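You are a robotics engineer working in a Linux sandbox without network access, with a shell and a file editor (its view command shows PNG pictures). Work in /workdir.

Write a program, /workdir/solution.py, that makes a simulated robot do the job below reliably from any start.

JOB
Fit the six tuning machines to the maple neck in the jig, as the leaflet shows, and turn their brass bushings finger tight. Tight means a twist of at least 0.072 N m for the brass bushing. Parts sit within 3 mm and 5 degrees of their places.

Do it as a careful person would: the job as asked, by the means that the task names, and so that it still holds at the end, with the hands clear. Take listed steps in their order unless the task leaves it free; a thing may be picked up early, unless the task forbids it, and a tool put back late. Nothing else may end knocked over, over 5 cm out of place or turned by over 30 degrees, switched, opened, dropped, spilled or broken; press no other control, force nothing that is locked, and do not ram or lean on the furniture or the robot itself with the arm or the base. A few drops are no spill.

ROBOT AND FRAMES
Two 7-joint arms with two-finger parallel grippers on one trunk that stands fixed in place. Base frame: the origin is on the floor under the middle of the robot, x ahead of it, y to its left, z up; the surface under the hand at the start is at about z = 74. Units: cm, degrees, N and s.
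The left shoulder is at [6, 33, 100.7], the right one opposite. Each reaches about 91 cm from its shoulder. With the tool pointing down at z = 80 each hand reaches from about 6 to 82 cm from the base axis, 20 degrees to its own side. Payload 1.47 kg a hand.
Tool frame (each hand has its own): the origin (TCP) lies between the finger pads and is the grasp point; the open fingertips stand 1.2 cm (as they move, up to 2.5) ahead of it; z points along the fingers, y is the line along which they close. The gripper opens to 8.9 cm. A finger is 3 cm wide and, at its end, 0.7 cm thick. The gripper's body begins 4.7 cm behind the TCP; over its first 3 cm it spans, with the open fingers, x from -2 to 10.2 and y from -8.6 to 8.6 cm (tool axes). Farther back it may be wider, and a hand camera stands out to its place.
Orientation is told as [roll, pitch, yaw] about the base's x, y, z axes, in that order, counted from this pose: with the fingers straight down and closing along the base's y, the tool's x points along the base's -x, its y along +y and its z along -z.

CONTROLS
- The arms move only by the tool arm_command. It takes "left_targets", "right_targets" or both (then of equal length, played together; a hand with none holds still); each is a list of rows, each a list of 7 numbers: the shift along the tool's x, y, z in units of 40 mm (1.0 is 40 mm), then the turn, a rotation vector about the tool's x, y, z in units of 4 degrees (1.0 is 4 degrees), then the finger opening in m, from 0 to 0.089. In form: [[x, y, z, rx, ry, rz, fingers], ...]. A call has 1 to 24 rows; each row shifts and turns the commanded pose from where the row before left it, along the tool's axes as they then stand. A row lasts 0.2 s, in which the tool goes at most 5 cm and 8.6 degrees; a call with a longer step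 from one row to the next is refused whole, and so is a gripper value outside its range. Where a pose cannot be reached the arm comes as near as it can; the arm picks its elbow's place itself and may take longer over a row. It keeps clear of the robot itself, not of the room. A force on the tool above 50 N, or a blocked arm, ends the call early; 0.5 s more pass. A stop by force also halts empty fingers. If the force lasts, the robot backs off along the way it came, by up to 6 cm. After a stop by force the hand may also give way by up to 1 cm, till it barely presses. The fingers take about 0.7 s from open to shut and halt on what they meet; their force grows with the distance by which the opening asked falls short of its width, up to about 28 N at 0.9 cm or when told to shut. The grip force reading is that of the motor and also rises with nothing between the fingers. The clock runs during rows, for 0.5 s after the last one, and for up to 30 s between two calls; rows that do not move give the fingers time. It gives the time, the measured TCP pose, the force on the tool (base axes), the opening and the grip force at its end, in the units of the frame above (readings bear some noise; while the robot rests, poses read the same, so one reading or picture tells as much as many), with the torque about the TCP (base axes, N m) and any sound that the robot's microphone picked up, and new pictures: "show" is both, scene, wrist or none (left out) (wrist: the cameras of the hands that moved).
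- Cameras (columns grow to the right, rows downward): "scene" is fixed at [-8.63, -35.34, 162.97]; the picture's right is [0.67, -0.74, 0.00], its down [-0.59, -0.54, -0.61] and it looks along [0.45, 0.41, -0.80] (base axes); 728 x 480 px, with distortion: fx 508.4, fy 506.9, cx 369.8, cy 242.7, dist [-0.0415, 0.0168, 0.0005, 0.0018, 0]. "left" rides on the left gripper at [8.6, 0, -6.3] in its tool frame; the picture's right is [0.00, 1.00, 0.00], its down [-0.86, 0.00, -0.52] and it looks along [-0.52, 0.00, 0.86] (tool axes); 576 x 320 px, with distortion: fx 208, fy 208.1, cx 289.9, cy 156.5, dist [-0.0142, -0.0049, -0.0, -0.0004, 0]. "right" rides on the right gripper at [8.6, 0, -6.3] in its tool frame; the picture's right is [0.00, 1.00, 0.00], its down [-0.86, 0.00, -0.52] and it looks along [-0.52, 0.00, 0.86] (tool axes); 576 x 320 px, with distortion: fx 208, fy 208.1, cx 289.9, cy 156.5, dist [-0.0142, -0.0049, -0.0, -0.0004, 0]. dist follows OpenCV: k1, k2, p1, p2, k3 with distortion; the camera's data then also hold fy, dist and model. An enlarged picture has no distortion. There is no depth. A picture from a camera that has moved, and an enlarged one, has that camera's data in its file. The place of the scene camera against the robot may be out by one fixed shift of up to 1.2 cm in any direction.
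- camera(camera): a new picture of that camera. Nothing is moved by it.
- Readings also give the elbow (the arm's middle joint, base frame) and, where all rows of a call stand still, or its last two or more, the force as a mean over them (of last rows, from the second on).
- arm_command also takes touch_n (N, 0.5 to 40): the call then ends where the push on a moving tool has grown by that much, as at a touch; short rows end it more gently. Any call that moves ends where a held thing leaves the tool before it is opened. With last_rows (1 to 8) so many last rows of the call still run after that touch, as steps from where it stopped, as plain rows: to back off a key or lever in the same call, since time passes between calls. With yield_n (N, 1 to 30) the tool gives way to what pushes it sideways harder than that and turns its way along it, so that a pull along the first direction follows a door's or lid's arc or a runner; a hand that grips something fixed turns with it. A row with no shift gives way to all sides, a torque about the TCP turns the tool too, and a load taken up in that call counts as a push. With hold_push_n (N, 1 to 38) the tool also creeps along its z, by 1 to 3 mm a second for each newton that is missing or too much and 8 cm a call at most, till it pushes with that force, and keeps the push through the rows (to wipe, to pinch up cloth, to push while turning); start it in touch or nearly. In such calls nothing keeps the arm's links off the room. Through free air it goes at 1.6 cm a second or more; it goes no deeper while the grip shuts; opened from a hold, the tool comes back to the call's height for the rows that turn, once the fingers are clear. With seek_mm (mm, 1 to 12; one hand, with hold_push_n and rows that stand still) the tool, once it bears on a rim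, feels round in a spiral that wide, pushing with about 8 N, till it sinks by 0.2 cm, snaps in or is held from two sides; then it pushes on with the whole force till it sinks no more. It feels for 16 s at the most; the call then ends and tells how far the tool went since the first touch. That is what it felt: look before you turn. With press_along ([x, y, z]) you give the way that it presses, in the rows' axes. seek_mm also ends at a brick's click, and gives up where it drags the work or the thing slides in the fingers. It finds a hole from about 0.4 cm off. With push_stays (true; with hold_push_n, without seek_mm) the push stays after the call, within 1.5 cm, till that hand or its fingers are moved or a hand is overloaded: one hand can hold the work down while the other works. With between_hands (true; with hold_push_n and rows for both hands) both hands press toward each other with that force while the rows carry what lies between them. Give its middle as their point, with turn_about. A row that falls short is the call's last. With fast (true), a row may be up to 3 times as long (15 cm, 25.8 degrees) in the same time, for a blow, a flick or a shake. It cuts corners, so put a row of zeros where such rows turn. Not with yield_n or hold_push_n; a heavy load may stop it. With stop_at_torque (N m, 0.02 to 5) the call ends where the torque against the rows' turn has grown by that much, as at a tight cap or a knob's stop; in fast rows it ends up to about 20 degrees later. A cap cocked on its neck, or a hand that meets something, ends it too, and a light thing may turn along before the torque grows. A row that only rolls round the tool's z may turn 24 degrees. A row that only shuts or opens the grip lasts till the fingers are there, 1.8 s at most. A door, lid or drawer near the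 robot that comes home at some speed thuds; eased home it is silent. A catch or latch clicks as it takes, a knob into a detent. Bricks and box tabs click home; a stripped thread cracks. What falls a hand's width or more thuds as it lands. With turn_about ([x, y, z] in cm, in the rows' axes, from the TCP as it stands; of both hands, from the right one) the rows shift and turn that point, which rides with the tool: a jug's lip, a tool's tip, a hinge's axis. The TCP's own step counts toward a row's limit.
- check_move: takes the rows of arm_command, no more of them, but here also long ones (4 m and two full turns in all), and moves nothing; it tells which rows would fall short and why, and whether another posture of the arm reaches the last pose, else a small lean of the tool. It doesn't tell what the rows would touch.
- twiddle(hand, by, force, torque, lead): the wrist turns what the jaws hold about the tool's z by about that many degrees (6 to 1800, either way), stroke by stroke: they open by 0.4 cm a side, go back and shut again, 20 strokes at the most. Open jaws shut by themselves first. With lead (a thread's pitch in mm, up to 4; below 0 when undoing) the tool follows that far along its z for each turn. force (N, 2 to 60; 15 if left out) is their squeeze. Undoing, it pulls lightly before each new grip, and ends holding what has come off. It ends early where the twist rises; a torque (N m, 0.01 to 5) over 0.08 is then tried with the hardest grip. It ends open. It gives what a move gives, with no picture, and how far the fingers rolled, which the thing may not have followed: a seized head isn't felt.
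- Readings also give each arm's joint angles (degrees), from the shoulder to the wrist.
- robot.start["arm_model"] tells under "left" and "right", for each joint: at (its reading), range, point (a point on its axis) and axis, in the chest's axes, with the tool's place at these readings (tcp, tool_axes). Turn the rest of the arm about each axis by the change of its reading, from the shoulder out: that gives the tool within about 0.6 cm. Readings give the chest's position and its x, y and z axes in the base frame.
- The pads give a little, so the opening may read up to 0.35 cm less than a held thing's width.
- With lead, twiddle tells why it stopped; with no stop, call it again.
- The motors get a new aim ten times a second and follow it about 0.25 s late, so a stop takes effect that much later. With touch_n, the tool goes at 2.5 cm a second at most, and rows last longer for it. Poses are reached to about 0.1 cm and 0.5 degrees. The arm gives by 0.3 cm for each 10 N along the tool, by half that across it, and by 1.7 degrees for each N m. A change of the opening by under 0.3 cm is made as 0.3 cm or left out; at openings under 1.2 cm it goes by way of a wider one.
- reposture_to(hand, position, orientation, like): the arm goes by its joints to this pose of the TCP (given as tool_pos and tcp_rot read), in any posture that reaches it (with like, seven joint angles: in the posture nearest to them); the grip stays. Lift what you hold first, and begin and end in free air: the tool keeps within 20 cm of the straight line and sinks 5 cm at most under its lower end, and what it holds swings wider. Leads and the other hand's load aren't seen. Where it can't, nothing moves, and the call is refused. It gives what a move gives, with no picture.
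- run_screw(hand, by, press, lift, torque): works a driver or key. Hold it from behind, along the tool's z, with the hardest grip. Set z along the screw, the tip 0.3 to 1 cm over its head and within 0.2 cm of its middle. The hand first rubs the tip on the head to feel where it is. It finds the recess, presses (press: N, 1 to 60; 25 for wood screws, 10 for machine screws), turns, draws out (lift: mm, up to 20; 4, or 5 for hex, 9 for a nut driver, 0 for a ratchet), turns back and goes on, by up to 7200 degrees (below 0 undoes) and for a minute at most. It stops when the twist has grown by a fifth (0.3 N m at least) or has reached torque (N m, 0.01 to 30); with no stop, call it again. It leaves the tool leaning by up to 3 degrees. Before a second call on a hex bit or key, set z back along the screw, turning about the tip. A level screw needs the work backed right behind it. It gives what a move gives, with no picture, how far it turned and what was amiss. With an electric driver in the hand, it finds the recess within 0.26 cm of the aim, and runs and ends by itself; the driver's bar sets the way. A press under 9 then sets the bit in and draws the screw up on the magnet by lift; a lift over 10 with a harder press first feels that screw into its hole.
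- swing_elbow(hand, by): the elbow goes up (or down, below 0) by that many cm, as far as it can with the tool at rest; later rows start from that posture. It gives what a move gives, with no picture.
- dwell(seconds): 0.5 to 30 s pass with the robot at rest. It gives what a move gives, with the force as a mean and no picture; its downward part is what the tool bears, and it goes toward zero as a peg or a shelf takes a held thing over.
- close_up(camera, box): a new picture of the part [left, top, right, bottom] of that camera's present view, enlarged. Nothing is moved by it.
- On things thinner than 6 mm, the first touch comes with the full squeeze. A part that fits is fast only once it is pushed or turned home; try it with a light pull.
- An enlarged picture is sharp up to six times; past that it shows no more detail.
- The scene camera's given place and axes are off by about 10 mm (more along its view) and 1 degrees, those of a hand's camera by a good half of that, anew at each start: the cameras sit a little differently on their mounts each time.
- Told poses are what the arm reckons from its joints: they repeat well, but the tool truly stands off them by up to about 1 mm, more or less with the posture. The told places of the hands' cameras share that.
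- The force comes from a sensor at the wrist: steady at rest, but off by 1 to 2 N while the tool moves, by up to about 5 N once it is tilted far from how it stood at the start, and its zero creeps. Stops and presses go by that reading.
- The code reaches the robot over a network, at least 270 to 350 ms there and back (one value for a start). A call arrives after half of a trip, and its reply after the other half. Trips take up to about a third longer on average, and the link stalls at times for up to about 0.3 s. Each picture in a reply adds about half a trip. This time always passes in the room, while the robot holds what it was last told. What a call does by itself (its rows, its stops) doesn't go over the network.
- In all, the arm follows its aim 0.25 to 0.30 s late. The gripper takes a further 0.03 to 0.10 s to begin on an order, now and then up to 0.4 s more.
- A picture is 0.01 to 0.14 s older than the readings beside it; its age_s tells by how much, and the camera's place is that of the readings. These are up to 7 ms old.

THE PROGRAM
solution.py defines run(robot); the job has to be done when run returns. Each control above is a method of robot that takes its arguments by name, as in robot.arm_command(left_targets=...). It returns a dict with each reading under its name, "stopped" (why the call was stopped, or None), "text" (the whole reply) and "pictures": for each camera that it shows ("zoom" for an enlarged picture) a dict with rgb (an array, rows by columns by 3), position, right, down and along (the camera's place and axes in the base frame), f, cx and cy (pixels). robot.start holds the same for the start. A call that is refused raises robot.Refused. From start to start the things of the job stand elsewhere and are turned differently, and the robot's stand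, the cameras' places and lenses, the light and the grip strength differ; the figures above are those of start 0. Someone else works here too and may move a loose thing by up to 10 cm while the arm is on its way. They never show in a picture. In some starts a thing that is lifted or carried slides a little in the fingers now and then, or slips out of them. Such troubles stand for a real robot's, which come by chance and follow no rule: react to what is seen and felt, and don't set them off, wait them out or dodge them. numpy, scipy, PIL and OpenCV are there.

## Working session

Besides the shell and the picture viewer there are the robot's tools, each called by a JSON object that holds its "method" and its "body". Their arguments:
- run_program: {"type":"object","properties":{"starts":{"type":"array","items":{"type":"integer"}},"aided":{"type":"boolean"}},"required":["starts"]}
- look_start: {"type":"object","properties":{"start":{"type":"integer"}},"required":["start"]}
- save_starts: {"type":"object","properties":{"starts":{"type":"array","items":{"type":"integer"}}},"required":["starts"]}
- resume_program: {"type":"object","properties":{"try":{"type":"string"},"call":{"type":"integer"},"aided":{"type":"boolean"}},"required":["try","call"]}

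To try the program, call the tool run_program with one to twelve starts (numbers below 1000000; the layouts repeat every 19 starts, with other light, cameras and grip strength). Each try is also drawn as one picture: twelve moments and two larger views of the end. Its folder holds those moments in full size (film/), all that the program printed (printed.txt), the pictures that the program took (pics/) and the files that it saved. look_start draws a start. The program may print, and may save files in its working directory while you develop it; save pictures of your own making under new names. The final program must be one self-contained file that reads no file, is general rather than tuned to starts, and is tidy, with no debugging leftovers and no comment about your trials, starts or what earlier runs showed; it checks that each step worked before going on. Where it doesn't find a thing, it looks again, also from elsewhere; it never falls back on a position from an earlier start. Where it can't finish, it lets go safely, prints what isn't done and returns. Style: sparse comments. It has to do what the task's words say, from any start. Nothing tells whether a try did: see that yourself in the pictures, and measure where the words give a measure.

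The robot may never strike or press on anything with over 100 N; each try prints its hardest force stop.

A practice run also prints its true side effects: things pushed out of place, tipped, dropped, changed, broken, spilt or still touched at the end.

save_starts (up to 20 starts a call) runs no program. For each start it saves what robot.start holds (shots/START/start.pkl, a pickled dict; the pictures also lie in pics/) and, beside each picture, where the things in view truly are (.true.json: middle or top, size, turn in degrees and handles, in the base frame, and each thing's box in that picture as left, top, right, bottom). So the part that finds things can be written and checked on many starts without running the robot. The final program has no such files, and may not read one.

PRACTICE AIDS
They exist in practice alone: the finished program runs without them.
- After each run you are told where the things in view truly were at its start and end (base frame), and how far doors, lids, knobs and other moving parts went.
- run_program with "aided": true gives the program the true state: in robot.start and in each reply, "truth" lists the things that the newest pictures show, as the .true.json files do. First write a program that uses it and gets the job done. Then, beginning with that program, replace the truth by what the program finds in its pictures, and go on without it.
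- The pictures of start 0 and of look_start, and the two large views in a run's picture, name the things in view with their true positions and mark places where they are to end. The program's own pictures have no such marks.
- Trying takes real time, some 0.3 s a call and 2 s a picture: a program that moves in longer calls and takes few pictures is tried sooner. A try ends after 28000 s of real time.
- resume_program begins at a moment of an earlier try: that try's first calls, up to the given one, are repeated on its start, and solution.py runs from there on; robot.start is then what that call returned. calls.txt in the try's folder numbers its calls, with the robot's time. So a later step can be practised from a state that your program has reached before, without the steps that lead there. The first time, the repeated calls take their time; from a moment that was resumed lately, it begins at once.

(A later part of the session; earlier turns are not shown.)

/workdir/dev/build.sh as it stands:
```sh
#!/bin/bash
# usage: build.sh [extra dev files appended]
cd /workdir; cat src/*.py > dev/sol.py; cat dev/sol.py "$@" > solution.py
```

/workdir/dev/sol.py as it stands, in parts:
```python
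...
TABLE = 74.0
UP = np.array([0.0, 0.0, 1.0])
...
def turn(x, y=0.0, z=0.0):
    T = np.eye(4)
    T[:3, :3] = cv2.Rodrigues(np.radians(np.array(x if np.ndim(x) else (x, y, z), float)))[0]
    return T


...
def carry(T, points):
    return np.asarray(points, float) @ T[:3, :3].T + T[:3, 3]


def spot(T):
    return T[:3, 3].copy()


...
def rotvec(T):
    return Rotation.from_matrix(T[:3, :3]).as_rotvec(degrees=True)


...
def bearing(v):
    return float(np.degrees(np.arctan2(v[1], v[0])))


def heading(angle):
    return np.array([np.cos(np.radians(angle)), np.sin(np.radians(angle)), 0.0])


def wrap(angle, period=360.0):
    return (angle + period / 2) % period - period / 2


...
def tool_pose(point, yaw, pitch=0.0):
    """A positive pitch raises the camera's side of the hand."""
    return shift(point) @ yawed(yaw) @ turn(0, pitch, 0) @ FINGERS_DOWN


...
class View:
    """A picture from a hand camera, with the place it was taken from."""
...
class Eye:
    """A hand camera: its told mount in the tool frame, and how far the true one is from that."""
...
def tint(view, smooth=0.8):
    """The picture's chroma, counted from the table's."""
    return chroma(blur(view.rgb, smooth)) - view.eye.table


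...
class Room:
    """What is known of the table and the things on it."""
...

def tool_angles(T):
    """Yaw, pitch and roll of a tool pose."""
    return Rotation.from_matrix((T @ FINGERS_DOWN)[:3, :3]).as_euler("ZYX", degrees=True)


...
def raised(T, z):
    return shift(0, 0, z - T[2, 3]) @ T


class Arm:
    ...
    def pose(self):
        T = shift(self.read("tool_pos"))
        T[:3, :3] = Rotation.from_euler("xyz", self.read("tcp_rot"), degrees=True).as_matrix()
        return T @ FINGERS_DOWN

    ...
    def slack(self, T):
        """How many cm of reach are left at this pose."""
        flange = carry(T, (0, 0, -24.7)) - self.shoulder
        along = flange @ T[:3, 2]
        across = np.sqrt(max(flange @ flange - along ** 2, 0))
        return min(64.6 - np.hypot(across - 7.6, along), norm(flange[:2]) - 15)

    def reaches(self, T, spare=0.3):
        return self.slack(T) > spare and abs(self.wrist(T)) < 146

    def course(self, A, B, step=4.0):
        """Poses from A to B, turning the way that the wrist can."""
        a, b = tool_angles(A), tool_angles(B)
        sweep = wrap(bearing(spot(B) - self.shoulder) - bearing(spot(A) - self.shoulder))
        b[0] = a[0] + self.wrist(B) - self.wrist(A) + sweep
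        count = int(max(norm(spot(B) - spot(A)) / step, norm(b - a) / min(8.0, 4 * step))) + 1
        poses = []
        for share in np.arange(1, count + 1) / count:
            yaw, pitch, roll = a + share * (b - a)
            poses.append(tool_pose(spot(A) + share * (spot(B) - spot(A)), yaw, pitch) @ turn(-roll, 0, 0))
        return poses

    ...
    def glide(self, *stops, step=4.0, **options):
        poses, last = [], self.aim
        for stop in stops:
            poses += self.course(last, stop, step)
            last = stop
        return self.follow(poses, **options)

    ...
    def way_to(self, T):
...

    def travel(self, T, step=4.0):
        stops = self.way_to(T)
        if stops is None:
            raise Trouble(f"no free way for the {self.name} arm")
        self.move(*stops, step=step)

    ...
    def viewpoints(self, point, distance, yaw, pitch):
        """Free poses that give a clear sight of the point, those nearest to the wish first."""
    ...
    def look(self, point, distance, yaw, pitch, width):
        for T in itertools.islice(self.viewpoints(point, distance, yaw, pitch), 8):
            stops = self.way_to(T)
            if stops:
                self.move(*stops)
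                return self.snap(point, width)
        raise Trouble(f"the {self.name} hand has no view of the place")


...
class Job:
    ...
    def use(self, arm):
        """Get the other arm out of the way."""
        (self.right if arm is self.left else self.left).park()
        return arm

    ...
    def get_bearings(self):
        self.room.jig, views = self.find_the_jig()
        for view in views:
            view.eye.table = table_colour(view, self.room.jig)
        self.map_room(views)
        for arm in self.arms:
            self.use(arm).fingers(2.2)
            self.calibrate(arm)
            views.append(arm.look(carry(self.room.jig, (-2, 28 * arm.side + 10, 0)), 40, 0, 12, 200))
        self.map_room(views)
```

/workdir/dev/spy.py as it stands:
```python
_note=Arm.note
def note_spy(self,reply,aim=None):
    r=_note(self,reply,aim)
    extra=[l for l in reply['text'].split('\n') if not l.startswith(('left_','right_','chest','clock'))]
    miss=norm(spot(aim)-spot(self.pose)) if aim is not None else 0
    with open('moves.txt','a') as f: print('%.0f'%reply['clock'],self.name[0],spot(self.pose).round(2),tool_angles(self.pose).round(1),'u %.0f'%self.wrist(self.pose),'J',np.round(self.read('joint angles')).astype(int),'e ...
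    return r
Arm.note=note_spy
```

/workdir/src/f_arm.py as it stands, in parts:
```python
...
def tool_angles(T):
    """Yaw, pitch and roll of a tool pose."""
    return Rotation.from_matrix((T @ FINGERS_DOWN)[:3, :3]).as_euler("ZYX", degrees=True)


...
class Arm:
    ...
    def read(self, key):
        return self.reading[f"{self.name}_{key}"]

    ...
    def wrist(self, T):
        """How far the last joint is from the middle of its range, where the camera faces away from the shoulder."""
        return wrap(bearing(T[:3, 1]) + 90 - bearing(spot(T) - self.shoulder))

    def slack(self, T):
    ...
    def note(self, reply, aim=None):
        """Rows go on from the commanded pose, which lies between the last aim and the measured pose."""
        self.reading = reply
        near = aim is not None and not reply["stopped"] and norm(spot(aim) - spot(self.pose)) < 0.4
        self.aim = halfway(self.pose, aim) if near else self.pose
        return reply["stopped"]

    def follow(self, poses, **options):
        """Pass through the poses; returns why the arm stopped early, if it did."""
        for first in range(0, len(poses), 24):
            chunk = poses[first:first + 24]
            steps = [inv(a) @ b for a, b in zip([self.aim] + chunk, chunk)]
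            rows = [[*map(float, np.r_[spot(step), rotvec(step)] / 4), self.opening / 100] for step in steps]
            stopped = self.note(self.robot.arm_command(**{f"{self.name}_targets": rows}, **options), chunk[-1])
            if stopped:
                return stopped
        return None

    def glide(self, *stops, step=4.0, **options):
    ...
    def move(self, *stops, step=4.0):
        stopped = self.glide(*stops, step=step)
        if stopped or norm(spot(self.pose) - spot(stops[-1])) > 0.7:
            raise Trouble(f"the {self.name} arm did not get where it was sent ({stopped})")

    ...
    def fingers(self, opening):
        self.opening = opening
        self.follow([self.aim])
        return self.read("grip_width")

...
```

```bash
cd /workdir; cut -c1-330 runs/014_start18/moves.txt
```

```text
6 r [ 26.98 -45.01 104.93] [-89.9   0.2   0.1] u 120 J [ 29 -63 -33 139 -29  98 -82] el [-14 -47 118] w 8.89 F [0.1, 0.0, 0.0] miss 0.07 ["right joints allow a turn about the tool's z of: [360.0, -160.0]"]
8 l [ 43.65  15.42 101.22] [0. 0. 0.] u -155 J [  40  -12  -13  122   -3   70 -152] el [  6  35 130] w 2.16 F [0.1, -0.1, 0.1] miss 0.00 ["left joints allow a turn about the tool's z of: [20.0, -330.0]"]
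10 l [49.16 -2.63 89.72] [ 0.1 14.   0.3] u -140 J [  41   30   -7   86   11   76 -149] el [ 21  21 123] w 2.16 F [0.2, -0.3, 0.3] miss 0.04 ["left joints allow a turn about the tool's z of: [30.0, -350.0]"]
13 l [48.74 -0.45 89.53] [90.1 22.2  0. ] u -52 J [ 47  12 -15 119  34  42 -81] el [ 14  26 128] w 2.16 F [-0.3, 0.1, -0.2] miss 0.13 ["left joints allow a turn about the tool's z of: [90.0, -270.0]"]
16 l [48.87 -8.37 88.41] [ 90.2 -13.8  -0.4] u -46 J [ 62  39 -21  78   3  75 -46] el [ 18  14 121] w 2.16 F [0.0, 0.0, 0.0] miss 0.06 ["left joints allow a turn about the tool's z of: [140.0, -240.0]"]
22 l [48.72  1.93 88.98] [-89.8  -8.1  -0.3] u 126 J [ 83  21 -54 114  31  53 103] el [ 12  20 127] w 2.16 F [0.4, 0.1, 0.2] miss 0.08 ["left joints allow a turn about the tool's z of: [290.0, -90.0]"]
24 l [48.76 -2.94 89.7 ] [-90.1  14.3   0.1] u 130 J [ 84  40 -54  89  20  75 118] el [ 12  12 121] w 2.16 F [0.0, -0.1, 0.0] miss 0.03 ["left joints allow a turn about the tool's z of: [320.0, -70.0]"]
28 l [ 41.52  38.63 104.22] [-30.2  11.7  -0.1] u 141 J [ 120   24 -134  119    8   86  131] el [  5  24 129] w 2.16 F [0.6, -0.2, -0.3] miss 0.06 ["left joints allow a turn about the tool's z of: [320.0, -110.0]"]
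34 l [ 30.3   43.63 104.78] [1.442e+02 2.600e+00 1.000e-01] u -59 J [ 125   47 -161  140   17   86  -78] el [ -3  17 124] w 2.16 F [0.0, -0.2, -0.1] miss 0.09 ["left joints allow a turn about the tool's z of: [110.0, -330.0]"]
36 l [ 27.01  45.01 105.  ] [90.   0.1 -0.1] u -120 J [ 125   50 -164  141   12   88 -135] el [ -4  16 123] w 2.16 F [-0.3, -0.1, 0.1] miss 0.01 ["left joints allow a turn about the tool's z of: [50.0, -360.0]"]
38 r [ 26.99 -44.97 104.97] [-89.9   0.2   0.1] u 120 J [ 29 -63 -33 139 -29  98 -82] el [-14 -47 118] w 2.16 F [-0.1, 0.1, 0.1] miss 0.04 ["right joints allow a turn about the tool's z of: [360.0, -160.0]"]
42 r [48.93 -1.84 89.36] [-0.1 14.3 -0.2] u 144 J [  72   34  -50   93   32   80 -166] el [ 16 -16 123] w 2.16 F [0.3, 0.5, 0.1] miss 0.17 ["right joints allow a turn about the tool's z of: [360.0, -10.0]"]
45 r [48.52 -3.96 89.27] [-90.4  22.3  -0.1] u 55 J [ 95  23 -72 122  55  54 -99] el [ 10 -20 127] w 2.16 F [-0.4, 0.6, 0.0] miss 0.09 ["right joints allow a turn about the tool's z of: [280.0, -80.0]"]
48 r [48.54  3.89 88.18] [-90.  -14.5   0.2] u 49 J [ 90  51 -66  87  33  78 -68] el [ 11  -9 118] w 2.16 F [0.3, 0.1, -0.1] miss 0.01 ["right joints allow a turn about the tool's z of: [260.0, -120.0]"]
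54 r [48.58 -6.21 88.63] [90.2 -7.9 -0.1] u -122 J [101  61 -93 115  70  82  76] el [  6  -7 115] w 2.16 F [-0.4, 0.3, 0.1] miss 0.10 ["right joints allow a turn about the tool's z of: [100.0, -280.0]"]
56 r [48.49 -1.53 89.46] [89.9 13.9 -0.2] u -127 J [ 99  69 -91  96  55  90  93] el [  7  -5 111] w 2.16 F [0.6, 0.1, -0.1] miss 0.12 ["right joints allow a turn about the tool's z of: [90.0, -300.0]"]
62 r [ 42.68 -13.9  100.53] [-78.9  12.3  -0.1] u 74 J [ 142   24 -129  125   32   74 -100] el [  2 -24 129] w 2.16 F [-0.3, 0.0, 0.2] miss 0.11 ["right joints allow a turn about the tool's z of: [300.0, -80.0]"]
64 r [ 40.59 -18.06 104.18] [-14.8  12.    0.3] u 142 J [ 150   17 -138  115   16   88 -157] el [  4 -28 130] w 2.16 F [0.2, 0.4, 0.0] miss 0.05 ["right joints allow a turn about the tool's z of: [360.0, -20.0]"]
72 r [ 66.67 -40.83  91.75] [-90.    7.9  -0.2] u 97 J [ 144  -36 -144   82  -13   69  -91] el [ 24 -43 122] w 2.16 F [-0.1, 0.6, 0.5] miss 0.06 ["right joints allow a turn about the tool's z of: [270.0, -100.0]"]
74 r [ 48.73 -40.83  91.76] [-90.    7.9  -0.1] u 100 J [ 122    3 -136  127   11   57 -111] el [ 10 -33 130] w 2.16 F [0.0, 0.3, 0.0] miss 0.01 ["right joints allow a turn about the tool's z of: [280.0, -60.0]"]
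78 r [ 32.74 -40.79  91.73] [-90.1   8.2  -0.1] u 106 J [ 128   37 -152  154   26   67 -132] el [ -1 -20 127] w 2.16 F [0.1, 0.6, 0.2] miss 0.04 ["right joints allow a turn about the tool's z of: [360.0, -50.0]"]
80 r [ 32.75 -24.79  91.74] [-90.1   7.9  -0.1] u 73 J [ 145   50 -138  156   41   72 -111] el [ -8 -19 122] w 2.16 F [0.0, 0.4, 0.0] miss 0.03 ["right joints allow a turn about the tool's z of: [320.0, -80.0]"]
83 r [ 48.7  -24.83  91.69] [-90.    8.1   0. ] u 79 J [ 117   10 -112  130   22   55  -98] el [  9 -28 130] w 2.16 F [-0.3, 0.2, 0.3] miss 0.08 ["right joints allow a turn about the tool's z of: [300.0, -80.0]"]
86 r [ 66.73 -24.85  91.79] [-90.    8.1  -0.1] u 82 J [ 147  -41 -128   85  -25   68  -69] el [ 26 -41 121] w 2.16 F [-0.4, 0.5, 0.1] miss 0.04 ["right joints allow a turn about the tool's z of: [260.0, -120.0]"]
88 r [ 66.76 -18.34  91.52] [-90.   31.8   0. ] u 76 J [ 140  -49 -118   89  -12   58  -76] el [ 27 -45 118] w 2.16 F [-0.6, 0.1, 0.0] miss 0.06 ["right joints allow a turn about the tool's z of: [270.0, -120.0]"]
90 r [ 48.68 -10.82  91.64] [-90.1   7.8   0.2] u 62 J [ 129  -13 -102  123   -8   51  -58] el [ 15 -36 129] w 2.16 F [-0.4, 0.3, 0.3] miss 0.14 ["right joints allow a turn about the tool's z of: [240.0, -150.0]"]
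93 r [ 32.81 -10.83  91.76] [-89.9   8.    0.3] u 50 J [ 84 -34 -46 149 -23  52 -34] el [  8 -47 127] w 2.16 F [-0.4, 0.6, 0.2] miss 0.06 ["right joints allow a turn about the tool's z of: [280.0, -170.0]"]
96 r [31.37  2.46 91.8 ] [-0.1  8.2 -0.2] u 125 J [ 146  -20  -89  123  -16   62 -114] el [ 17 -34 128] w 2.16 F [0.0, 0.5, 0.0] miss 0.06 ["right joints allow a turn about the tool's z of: [300.0, -90.0]"]
99 r [31.41 12.8  91.82] [0.1 8.1 0.2] u 119 J [175 -58 -91 101 -50  82 -87] el [ 31 -30 116] w 2.16 F [0.3, 0.3, 0.3] miss 7.62 ['right hand out of reach, approached as far as the arm can: row 3 (row 3: joint 1 at its end (1 is at the shoulder); short by 0.5 cm and 0.0 degrees)', "right joints allow a turn about the tool's z of
102 r [ 32.94 -11.87  86.02] [-8.6 11.   0.2] u 133 J [121 -66 -78 140 -55  79 -92] el [ 24 -53 113] w 2.16 F [0.3, 0.4, 0.3] miss 0.05 ["right joints allow a turn about the tool's z of: [310.0, -90.0]"]
108 r [ 34.54 -12.21  85.78] [-1.727e+02 -5.100e+00  1.000e-01] u -29 J [107 -28 -71 144 -30  54  51] el [ 14 -43 127] w 2.16 F [0.3, 0.3, -0.1] miss 0.09 ["right joints allow a turn about the tool's z of: [140.0, -260.0]"]
114 r [ 43.07 -12.24  84.58] [-9.8 24.1 -0.2] u 141 J [ 135  -70  -91  113  -49   88 -106] el [ 29 -49 111] w 2.16 F [0.5, 0.5, 0.2] miss 0.09 ["right joints allow a turn about the tool's z of: [320.0, -80.0]"]
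120 r [ 42.44 -12.45  84.79] [175.4  -4.9   0. ] u -34 J [127 -26 -96 132 -29  53  55] el [ 18 -40 127] w 2.16 F [0.3, 0.5, 0.4] miss 0.07 ["right joints allow a turn about the tool's z of: [140.0, -260.0]"]
122 r [ 60.18 -17.93  84.89] [-175.7   17.6    0. ] u -11 J [ 139  -33 -119  118  -55   38   50] el [ 23 -41 124] w 2.16 F [-0.9, 0.7, -0.1] miss 0.07 ["right joints allow a turn about the tool's z of: [140.0, -230.0]"]
128 r [ 63.78 -19.03  84.73] [147.2  -5.   -0.2] u -46 J [ 154  -46 -129   89  -33   66   65] el [ 29 -39 119] w 2.16 F [-0.1, 0.7, 0.2] miss 0.10 ["right joints allow a turn about the tool's z of: [120.0, -250.0]"]
134 r [ 35.51 -19.01  85.05] [-95.5  11.5   0. ] u 59 J [ 88 -54 -72 156 -54  54 -25] el [ 10 -56 119] w 2.16 F [-0.5, 0.6, 0.0] miss 0.11 ["right joints allow a turn about the tool's z of: [250.0, -160.0]"]
138 r [ 50.83 -15.64  85.07] [-17.3  22.6  -0.2] u 142 J [ 137  -69  -95  100  -48   90 -110] el [ 30 -48 111] w 2.16 F [0.0, 0.3, 0.0] miss 0.09 ["right joints allow a turn about the tool's z of: [320.0, -70.0]"]
144 r [ 49.83 -16.61  85.24] [158.4  -2.7  -0.2] u -42 J [ 133  -27 -109  123  -30   53   63] el [ 20 -40 126] w 2.16 F [-0.3, -0.1, 0.2] miss 0.05 ["right joints allow a turn about the tool's z of: [130.0, -260.0]"]
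145 r [ 49.87 -16.77  85.23] [143.3  -4.8  -0.2] u -57 J [ 134  -26 -111  123  -26   52   74] el [ 20 -40 126] w 2.16 F [-0.1, 0.2, -0.1] miss 0.11 ["right joints allow a turn about the tool's z of: [110.0, -280.0]"]
148 r [ 58.19 -32.05  85.35] [71.2 14.7  0.1] u -110 J [ 150  -28 -138  106  -35   65  137] el [ 23 -39 125] w 2.16 F [0.2, 0.6, 0.0] miss 0.10 ["right joints allow a turn about the tool's z of: [40.0, -330.0]"]
151 r [ 58.3  -35.59  85.28] [ 1.042e+02 -5.200e+00  1.000e-01] u -73 J [ 128  -30 -127  111  -23   54   87] el [ 20 -44 125] w 2.16 F [-0.1, 0.5, 0.3] miss 0.07 ["right joints allow a turn about the tool's z of: [100.0, -290.0]"]
156 r [ 26.99 -44.96 105.  ] [-89.8  -0.1   0.1] u 120 J [ 50 -76 -37 137 -38 111 -66] el [ -9 -56 112] w 2.16 F [0.3, 0.3, 0.0] miss 0.04 ["right joints allow a turn about the tool's z of: [360.0, -160.0]"]
159 l [ 31.6   18.88 108.51] [30.2 15.   0.2] u -121 J [ 149   37 -146  122   27  104 -151] el [ -5  23 127] w 2.16 F [0.1, 0.0, 0.3] miss 0.05 ["left joints allow a turn about the tool's z of: [30.0, -330.0]"]
162 l [39.49 43.49 91.15] [59.9 15.3  0.1] u -138 J [ 127   10 -151  135   15   68 -152] el [  8  31 130] w 2.16 F [0.5, 0.0, 0.2] miss 0.11 ["left joints allow a turn about the tool's z of: [20.0, -360.0]"]
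164 l [35.72 20.44 91.23] [30.1 14.8  0. ] u -127 J [ 149   23 -137  141   26   70 -153] el [  1  26 129] w 2.16 F [0.1, 0.0, 0.2] miss 0.03 ["left joints allow a turn about the tool's z of: [30.0, -360.0]"]
167 l [32.15 -2.23 91.19] [30.  15.   0.4] u -97 J [ 142   -7  -94  126   10   57 -107] el [ 12  31 130] w 2.16 F [1.0, 0.7, -0.1] miss 0.05 ["left joints allow a turn about the tool's z of: [120.0, -280.0]"]
```

```bash
cd /workdir && python3 - <<'E'
p='src/f_arm.py'; s=open(p).read()
s=s.replace('''        return wrap(bearing(T[:3, 1]) + 90 - bearing(spot(T) - self.shoulder))
''','''        angle = wrap(bearing(T[:3, 1]) + 90 - bearing(spot(T) - self.shoulder))
        joint = self.side * self.read("joint angles")[6]
        return angle if abs(angle) < 150 else joint + wrap(angle - joint)
''')
s=s.replace('''            if stopped:
                return stopped
        return None
''','''            if stopped or norm(spot(self.pose) - spot(chunk[-1])) > 0.7 or norm(rotvec(inv(self.pose) @ chunk[-1])) > 4:
                return stopped or "it fell short"
        return None
''')
s=s.replace("if stopped or norm(spot(self.pose) - spot(stops[-1])) > 0.7:","if stopped:")
open(p,'w').write(s)
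E
cat > dev/c2.py <<'E'
def run(robot):
    job=Job(robot); a=job.right
    def say(t): print(t,file=open('moves.txt','a'))
    def roll(by,step):
        n=int(abs(by)/step)+1; a.follow([a.aim@turn(0,0,-by*(k+1)/n) for k in range(n)])
    def repost(T):
        like=[bearing(spot(T)-a.shoulder)*-a.side,-15,0,125,0,75,a.side*a.wrist(T)]
        a.note(robot.reposture_to(hand=a.name,position=spot(T).tolist(),orientation=tool_angles(T)[::-1].tolist(),like=like),T)
    job.left.move(tool_pose((27,45,105),90))
    say('reposture'); repost(tool_pose((36,-20,100),-90))
    say('down'); a.move(tool_pose((43,3,88),-90))
    say('roll 23'); roll(-180,23); roll(250,23); roll(-70,23)
    say('roll 8'); roll(-180,8); roll(250,8); roll(-70,8)
    say('translate')
    for p in ((30,-35,88),(43,3,88),(66,-20,88),(43,3,88),(25,-5,88),(55,-35,88),(43,3,88)): a.move(tool_pose(p,-90))
    say('pitch'); a.move(tool_pose((43,3,88),-90,25)); a.move(tool_pose((43,3,88),-90,0))
    say('mixed'); a.move(tool_pose((50,-25,88),-280)); a.move(tool_pose((43,3,88),-90)); a.move(tool_pose((50,-25,88),-30));a.move(tool_pose((43,3,88),-270))
    say('swing'); a.note(robot.swing_elbow(hand='right',by=20))
    say('mixed'); a.move(tool_pose((30,-25,88),-40)); a.move(tool_pose((43,3,88),-270))
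    say('swing'); a.note(robot.swing_elbow(hand='right',by=20))
    a.move(tool_pose((36,-20,100),-270))
    say('reposture'); repost(tool_pose((36,-20,100),-270))
    say('twiddle')
    a.move(tool_pose((43,3,88),0)); a.fingers(1.5)
    for by in (120,60):
        a.note(robot.twiddle(hand='right',by=by,force=15,torque=0.1,lead=1.0))
E
dev/build.sh dev/spy.py dev/c2.py
```

```text
(no output)
```

{"method": "run_program", "body": {"starts": [0], "aided": true}}

```text
start 0: the program ran to its end; ended at 118 s after 37 calls; force stops 0; side effects: none; picture: runs/015_start0/film.png
truly, at the start (base frame, cm): maple neck middle [30.7, 23.9, 75.4], turned -93.0 degrees; tuning machine middle [38.6, -10.4, 75.9], turned 80.0 degrees; tuning machine middle [23.8, -32.4, 75.9], turned 95.0 degrees; tuning machine middle [66.8, -18.4, 75.9], turned 140.0 degrees; tuning machine middle [54.3, -31.7, 75.9], turned -34.0 degrees; tuning machine middle [57.4, -8.9, 75.9], turned 169.0 degrees; tuning machine middle [50.5, -15.1, 75.9], turned 114.0 degrees; brass bushing middle [42.7, -33.1, 74.7], turned 171.0 degrees; brass bushing middle [41.7, -16.6, 74.7], turned -98.0 degrees; brass bushing middle [22.4, -4.9, 74.7], turned -60.0 degrees; brass bushing middle [42.1, -27.1, 74.7], turned 109.0 degrees; brass bushing middle [23.0, 13.6, 74.7], turned 94.0 degrees; brass bushing middle [42.1, -20.3, 74.7], turned -83.0 degrees; leaflet middle [63.5, 23.2, 87.3], turned -88.0 degrees; small peg board middle [28.5, -16.0, 74.9], turned -90.0 degrees
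truly, at the end (base frame, cm): maple neck middle [30.7, 23.9, 75.4], turned -93.0 degrees; tuning machine middle [38.6, -10.4, 75.9], turned 80.0 degrees; tuning machine middle [66.8, -18.4, 75.9], turned 140.0 degrees; tuning machine middle [54.3, -31.7, 75.9], turned -34.0 degrees; tuning machine middle [57.4, -8.9, 75.9], turned 169.0 degrees; tuning machine middle [50.5, -15.1, 75.9], turned 114.0 degrees; brass bushing middle [42.7, -33.1, 74.7], turned 171.0 degrees; brass bushing middle [41.7, -16.6, 74.7], turned -98.0 degrees; brass bushing middle [22.4, -4.9, 74.7], turned -60.0 degrees; brass bushing middle [42.1, -27.1, 74.7], turned 109.0 degrees; brass bushing middle [23.0, 13.6, 74.7], turned 94.0 degrees; brass bushing middle [42.1, -20.3, 74.7], turned -83.0 degrees; small peg board middle [28.5, -16.0, 74.9], turned -90.0 degrees; leaflet middle [63.5, 23.2, 87.3], turned -88.0 degrees
```

```bash
cd /workdir; sed 's/joints allow a turn about the tool.s z of//; s/ F \[[^]]*\]//' runs/015_start0/moves.txt | cut -c1-250
```

```text
3 l [ 26.91  45.06 104.95] [90.1  0.  -0.1] u -120 J [   2  -52  -20  141  -15   89 -100] el [-14  35 123] w 8.88 miss 0.12 ["left : [160.0, -360.0]"]
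reposture
6 r [ 36.   -20.05 100.03] [-90.2  -0.1  -0.1] u 66 J [ 24 -29   0 139   0  71 -66] el [ -3 -37 129] w 8.88 miss 0.06 
down
9 r [43.03  2.99 88.09] [-90.   -0.1  -0.1] u 46 J [ 32  15  13 114  -4  52 -43] el [ 16 -25 128] w 8.88 miss 0.10 ["right : [220.0, -140.0]"]
roll 23
12 r [42.97  3.07 88.06] [90.3 -0.2 -0.1] u -134 J [ 49  14  -5 114   2  52 133] el [ 14 -24 128] w 8.88 miss 0.09 ["right : [40.0, -320.0]"]
15 r [42.99  3.07 88.05] [-19.9  -0.3   0.2] u 116 J [  24   15   22  114   -7   52 -111] el [ 16 -26 128] w 8.88 miss 0.04 ["right : [290.0, -70.0]"]
17 r [43.02  3.06 88.04] [-90.1   0.2   0.1] u 46 J [ 31  15  14 114  -4  52 -43] el [ 16 -26 128] w 8.88 miss 0.03 ["right : [220.0, -140.0]"]
roll 8
22 r [43.02  3.05 88.05] [89.8 -0.1 -0.2] u -134 J [ 49  14  -5 114   1  52 134] el [ 14 -24 128] w 8.88 miss 0.02 ["right : [40.0, -320.0]"]
28 r [42.98  3.08 88.09] [-82.5   0.1   0. ] u 53 J [ 31  15  14 114  -4  52 -50] el [ 16 -26 128] w 8.88 miss 0.06 ["right : [230.0, -130.0]"]
30 r [43.02  3.06 88.07] [-20.   -0.1   0.2] u 116 J [  24   15   22  114   -7   52 -111] el [ 17 -26 128] w 8.88 miss 0.02 ["right : [290.0, -70.0]"]
33 r [43.05  3.04 87.98] [-90.3   0.1   0. ] u 45 J [ 31  15  14 114  -5  52 -42] el [ 16 -26 128] w 8.88 miss 0.09 ["right : [220.0, -140.0]"]
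translate
36 r [ 29.99 -35.02  87.92] [-90.2   0.2   0.1] u 95 J [  8 -44 -14 167 -11  56 -86] el [-10 -36 125] w 8.88 miss 0.08 ["right : [330.0, -140.0]"]
40 r [42.97  3.   87.93] [-89.8  -0.2  -0.1] u 46 J [ 32  15  13 114  -4  52 -43] el [ 16 -25 128] w 8.88 miss 0.08 ["right : [220.0, -140.0]"]
42 r [ 66.   -19.92  88.07] [-89.7  -0.1  -0.2] u 78 J [ 10  33   4  86  -2  61 -77] el [ 26 -29 123] w 8.88 miss 0.11 ["right : [280.0, -110.0]"]
45 r [42.94  3.   87.92] [-89.9   0.1   0.4] u 46 J [ 31  14  14 114  -5  51 -42] el [ 16 -26 128] w 8.88 miss 0.10 ["right : [220.0, -140.0]"]
48 r [25.03 -4.86 87.98] [-90.   -0.1   0.3] u 34 J [ 36 -19  20 151   8  48 -40] el [  1 -34 130] w 8.88 miss 0.14 ["right : [250.0, -150.0]"]
51 r [ 55.03 -35.02  87.89] [-90.    0.1   0. ] u 92 J [ 10  10 -13 120   3  50 -95] el [ 16 -32 129] w 8.88 miss 0.12 ["right : [310.0, -80.0]"]
55 r [43.14  2.93 87.85] [-90.   -0.1   0. ] u 46 J [ 40  15   5 114  -2  52 -45] el [ 15 -25 128] w 8.88 miss 0.22 ["right : [230.0, -170.0]"]
pitch
56 r [42.98  3.03 87.94] [-90.1  25.    0. ] u 46 J [ 29   7  11 129  35  32 -78] el [ 13 -28 129] w 8.88 miss 0.07 ["right : [250.0, -100.0]"]
59 r [42.96  3.07 88.01] [-89.8  -0.1  -0.1] u 46 J [ 38  14   6 114  -2  52 -44] el [ 15 -25 128] w 8.88 miss 0.08 ["right : [230.0, -170.0]"]
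mixed
64 r [ 49.91 -25.02  87.99] [79.8 -0.2 -0.1] u -111 J [ 26   2 -16 130   1  48 110] el [ 12 -32 130] w 8.88 miss 0.09 ["right : [60.0, -280.0]"]
70 r [42.98  3.03 87.95] [-89.9  -0.1  -0.3] u 46 J [ 39  15   6 114  -2  52 -45] el [ 15 -25 128] w 8.88 miss 0.06 ["right : [230.0, -140.0]"]
73 r [ 49.89 -25.07  88.05] [-30.1  -0.1   0.1] u 140 J [  15    2   -5  130    0   48 -140] el [ 12 -32 130] w 8.88 miss 0.14 ["right : [310.0, -30.0]"]
78 r [44.36 -2.57 87.99] [137.6   0.2   0.2] u -81 J [ 36  10   3 120  -1  50  82] el [ 14 -27 129] w 8.88 miss 0.05 ["right : [100.0, -260.0]"]
81 r [43.06  3.05 88.  ] [89.9  0.   0.2] u -134 J [ 47  15  -3 114   1  52 134] el [ 15 -24 128] w 8.88 miss 0.08 ["right : [40.0, -320.0]"]
swing
82 r [43.06  3.03 88.  ] [90.  -0.1  0.2] u -134 J [ 47  14  -3 114   1  52 133] el [ 15 -24 128] w 8.88 miss 0.00 ['right hand out of reach, approached as far as the arm can: row 1']
mixed
88 r [ 32.22 -20.15  87.99] [-79.4   0.    0.3] u 74 J [ 45 -31 -20 159 -13  51 -64] el [  0 -42 128] w 8.88 miss 0.04 ["right : [300.0, -150.0]"]
89 r [ 29.96 -24.97  88.01] [-40.    0.2  -0.1] u 121 J [  47  -44  -30  164  -24   58 -102] el [ -4 -47 125] w 8.88 miss 0.05 ["right : [350.0, -110.0]"]
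95 r [40.77 -1.83 87.98] [1.292e+02 1.000e-01 1.000e-01] u -93 J [ 39   6   3 125  -1  49  93] el [ 12 -28 129] w 8.88 miss 0.03 ["right : [80.0, -270.0]"]
97 r [43.03  3.01 88.01] [90.2  0.1 -0.1] u -134 J [ 43  14   1 114   0  52 134] el [ 15 -24 128] w 8.88 miss 0.03 ["right : [40.0, -320.0]"]
swing
98 r [43.04  3.01 87.99] [90.2  0.1 -0.1] u -134 J [ 43  14   1 114   0  52 134] el [ 15 -24 128] w 8.88 miss 0.00 ['right hand out of reach, approached as far as the arm can: row 1']
101 r [ 36.   -19.98 100.  ] [90.2  0.1 -0.1] u -113 J [ 36 -30 -10 139  -6  71 119] el [ -2 -40 129] w 8.88 miss 0.02 ["right : [140.0, -360.0]"]
reposture
103 r [ 36.03 -19.97 100.04] [90.2  0.1 -0.1] u -113 J [ 22 -29   1 139   1  70 113] el [ -3 -36 129] w 8.88 miss 0.06 
twiddle
109 r [40.97 -3.73 91.61] [-79.2  -0.1   0.2] u 61 J [ 46   1  -6 125   0  54 -61] el [ 10 -29 130] w 8.88 miss 0.08 ["right : [230.0, -110.0]"]
112 r [43.07  2.94 88.07] [0.  0.  0.2] u 136 J [  46   14   -2  114    1   52 -136] el [ 15 -24 128] w 8.88 miss 0.12 ["right : [350.0, -40.0]"]
113 r [43.06  2.91 88.07] [-0.1  0.   0.2] u 136 J [  46   14   -2  114    1   52 -136] el [ 15 -24 128] w 1.45 miss 0.07 ["right : [350.0, -40.0]"]
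116 r [43.06  2.91 88.07] [-0.1  0.   0.2] u 136 J [  46   14   -2  114    1   52 -136] el [ 15 -24 128] w 0.0 miss 0.00 ['fingers rolled: 0.0', 'strokes: 0', 'stopped: the jaws are shut, and hold nothing']
118 r [43.06  2.91 88.07] [-0.1  0.   0.2] u 136 J [  46   14   -2  114    1   52 -136] el [ 15 -24 128] w 0.0 miss 0.00 ['fingers rolled: 0.0', 'strokes: 0', 'stopped: the jaws are shut, and hold nothing']
```

```bash
cd /workdir && python3 - <<'E'
p='src/f_arm.py'; s=open(p).read()
s=s.replace('''        angle = wrap(bearing(T[:3, 1]) + 90 - bearing(spot(T) - self.shoulder))
''','''        forearm = heading(bearing(carry(T, FLANGE) - self.shoulder)) - 0.6 * UP
        angle = bearing(forearm @ T[:3, :3])
''')
s=s.replace("flange = carry(T, (0, 0, -24.7)) - self.shoulder","flange = carry(T, FLANGE) - self.shoulder")
s=s.replace("def tool_angles(T):","FLANGE = (0, 0, -24.7)\n\n\ndef tool_angles(T):")
s=s.replace('''        b[0] = a[0] + self.wrist(B) - self.wrist(A) + sweep
''','''        guess = a[0] + self.wrist(B) - self.wrist(A) + sweep
        b[0] = guess + wrap(b[0] - guess)
''')
s=s.replace("abs(self.wrist(T)) < 146","abs(self.wrist(T)) < 150").replace("return angle if abs(angle) < 150 else","return angle if abs(angle) < 155 else")
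s=s.replace('''    def travel(self, T, step=4.0):
        stops = self.way_to(T)
''','''    def straighten(self, limit=45):
        """Rows let the elbow wander toward the ends of the joints; bring it back upright, in the open."""
        if abs(self.read("joint angles")[2]) < limit:
            return
        place = np.array([34, 22 * self.side, TABLE + 28])
        wrist = np.clip(self.wrist(self.aim), -110, 110)
        azimuth = bearing(place - self.shoulder)
        T = tool_pose(place, azimuth + 180 + wrist)
        if self.glide(*(self.way_to(T) or [raised(self.aim, T[2, 3])])) and self.pose[2, 3] < TABLE + 20:
            self.move(raised(self.aim, TABLE + 20))
        like = [-self.side * azimuth, -30, 0, 140, 0, 70, self.side * wrist]
        self.note(self.robot.reposture_to(hand=self.name, position=place.tolist(), like=list(map(float, like)),
                                          orientation=tool_angles(T)[::-1].tolist()), T)

    def travel(self, T, step=4.0):
        self.straighten()
        stops = self.way_to(T)
''')
s=s.replace('''        for T in itertools.islice(self.viewpoints(point, distance, yaw, pitch), 8):
''','''        self.straighten()
        for T in itertools.islice(self.viewpoints(point, distance, yaw, pitch), 8):
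''')
open(p,'w').write(s)
p='src/j_job.py'; s=open(p).read()
s=s.replace('''            self.use(arm).fingers(2.2)
''','''            self.use(arm).opening = 2.2
            arm.straighten(limit=0)
''')
open(p,'w').write(s)
E
dev/build.sh dev/spy.py dev/c1.py
cat > dev/data.py <<'E'
from sol import *
import pickle,glob,time,sys
def load(path):
    d=pickle.load(open(path,'rb')); eyes={}
    for h,v in d['eyes'].items():
        e=Eye.__new__(Eye); vars(e).update(v); eyes[h]=e
    for r in d['log']:
        p=dict(r['picture']); p['rgb']=cv2.imdecode(p['rgb'],1); r['view']=View(p,eyes[r['hand']],r['opening'])
    d['eyes']=eyes; room=Room(); vars(room).update(d['room']); d['room']=room; d['name']=path.split('/')[-2]
    return d
def sheet(ims,cols,out='/tmp/m.png',scale=1):
    ims=[cv2.resize(np.clip(i,0,255).astype(np.uint8),None,fx=scale,fy=scale,interpolation=cv2.INTER_AREA) for i in ims]
    ims=[np.dstack([i]*3) if i.ndim==2 else i for i in ims]
    h=max(i.shape[0] for i in ims); w=max(i.shape[1] for i in ims)
    M=np.zeros((h*((len(ims)+cols-1)//cols),w*cols,3),np.uint8)
    for k,i in enumerate(ims): M[k//cols*h:k//cols*h+i.shape[0],k%cols*w:k%cols*w+i.shape[1]]=i
    cv2.imwrite(out,M[...,::-1])
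E
cd dev; python3 - <<'E'
from data import *
ims=[]
for p in ('014_start18','014_start17','014_start2'):
    d=load(f'/workdir/runs/{p}/data.pkl'); t=[r['view'] for r in d['log'] if r['tag']=='tile']
    for k in (3,4,8): ims.append(t[k].rgb)
    for k in (8,):
        x=tint(t[k]); ims+= [x[...,0]*250+60,x[...,1]*160+60, t[7].rgb]
sheet(ims,3)
E
```

```text
(no output)
```

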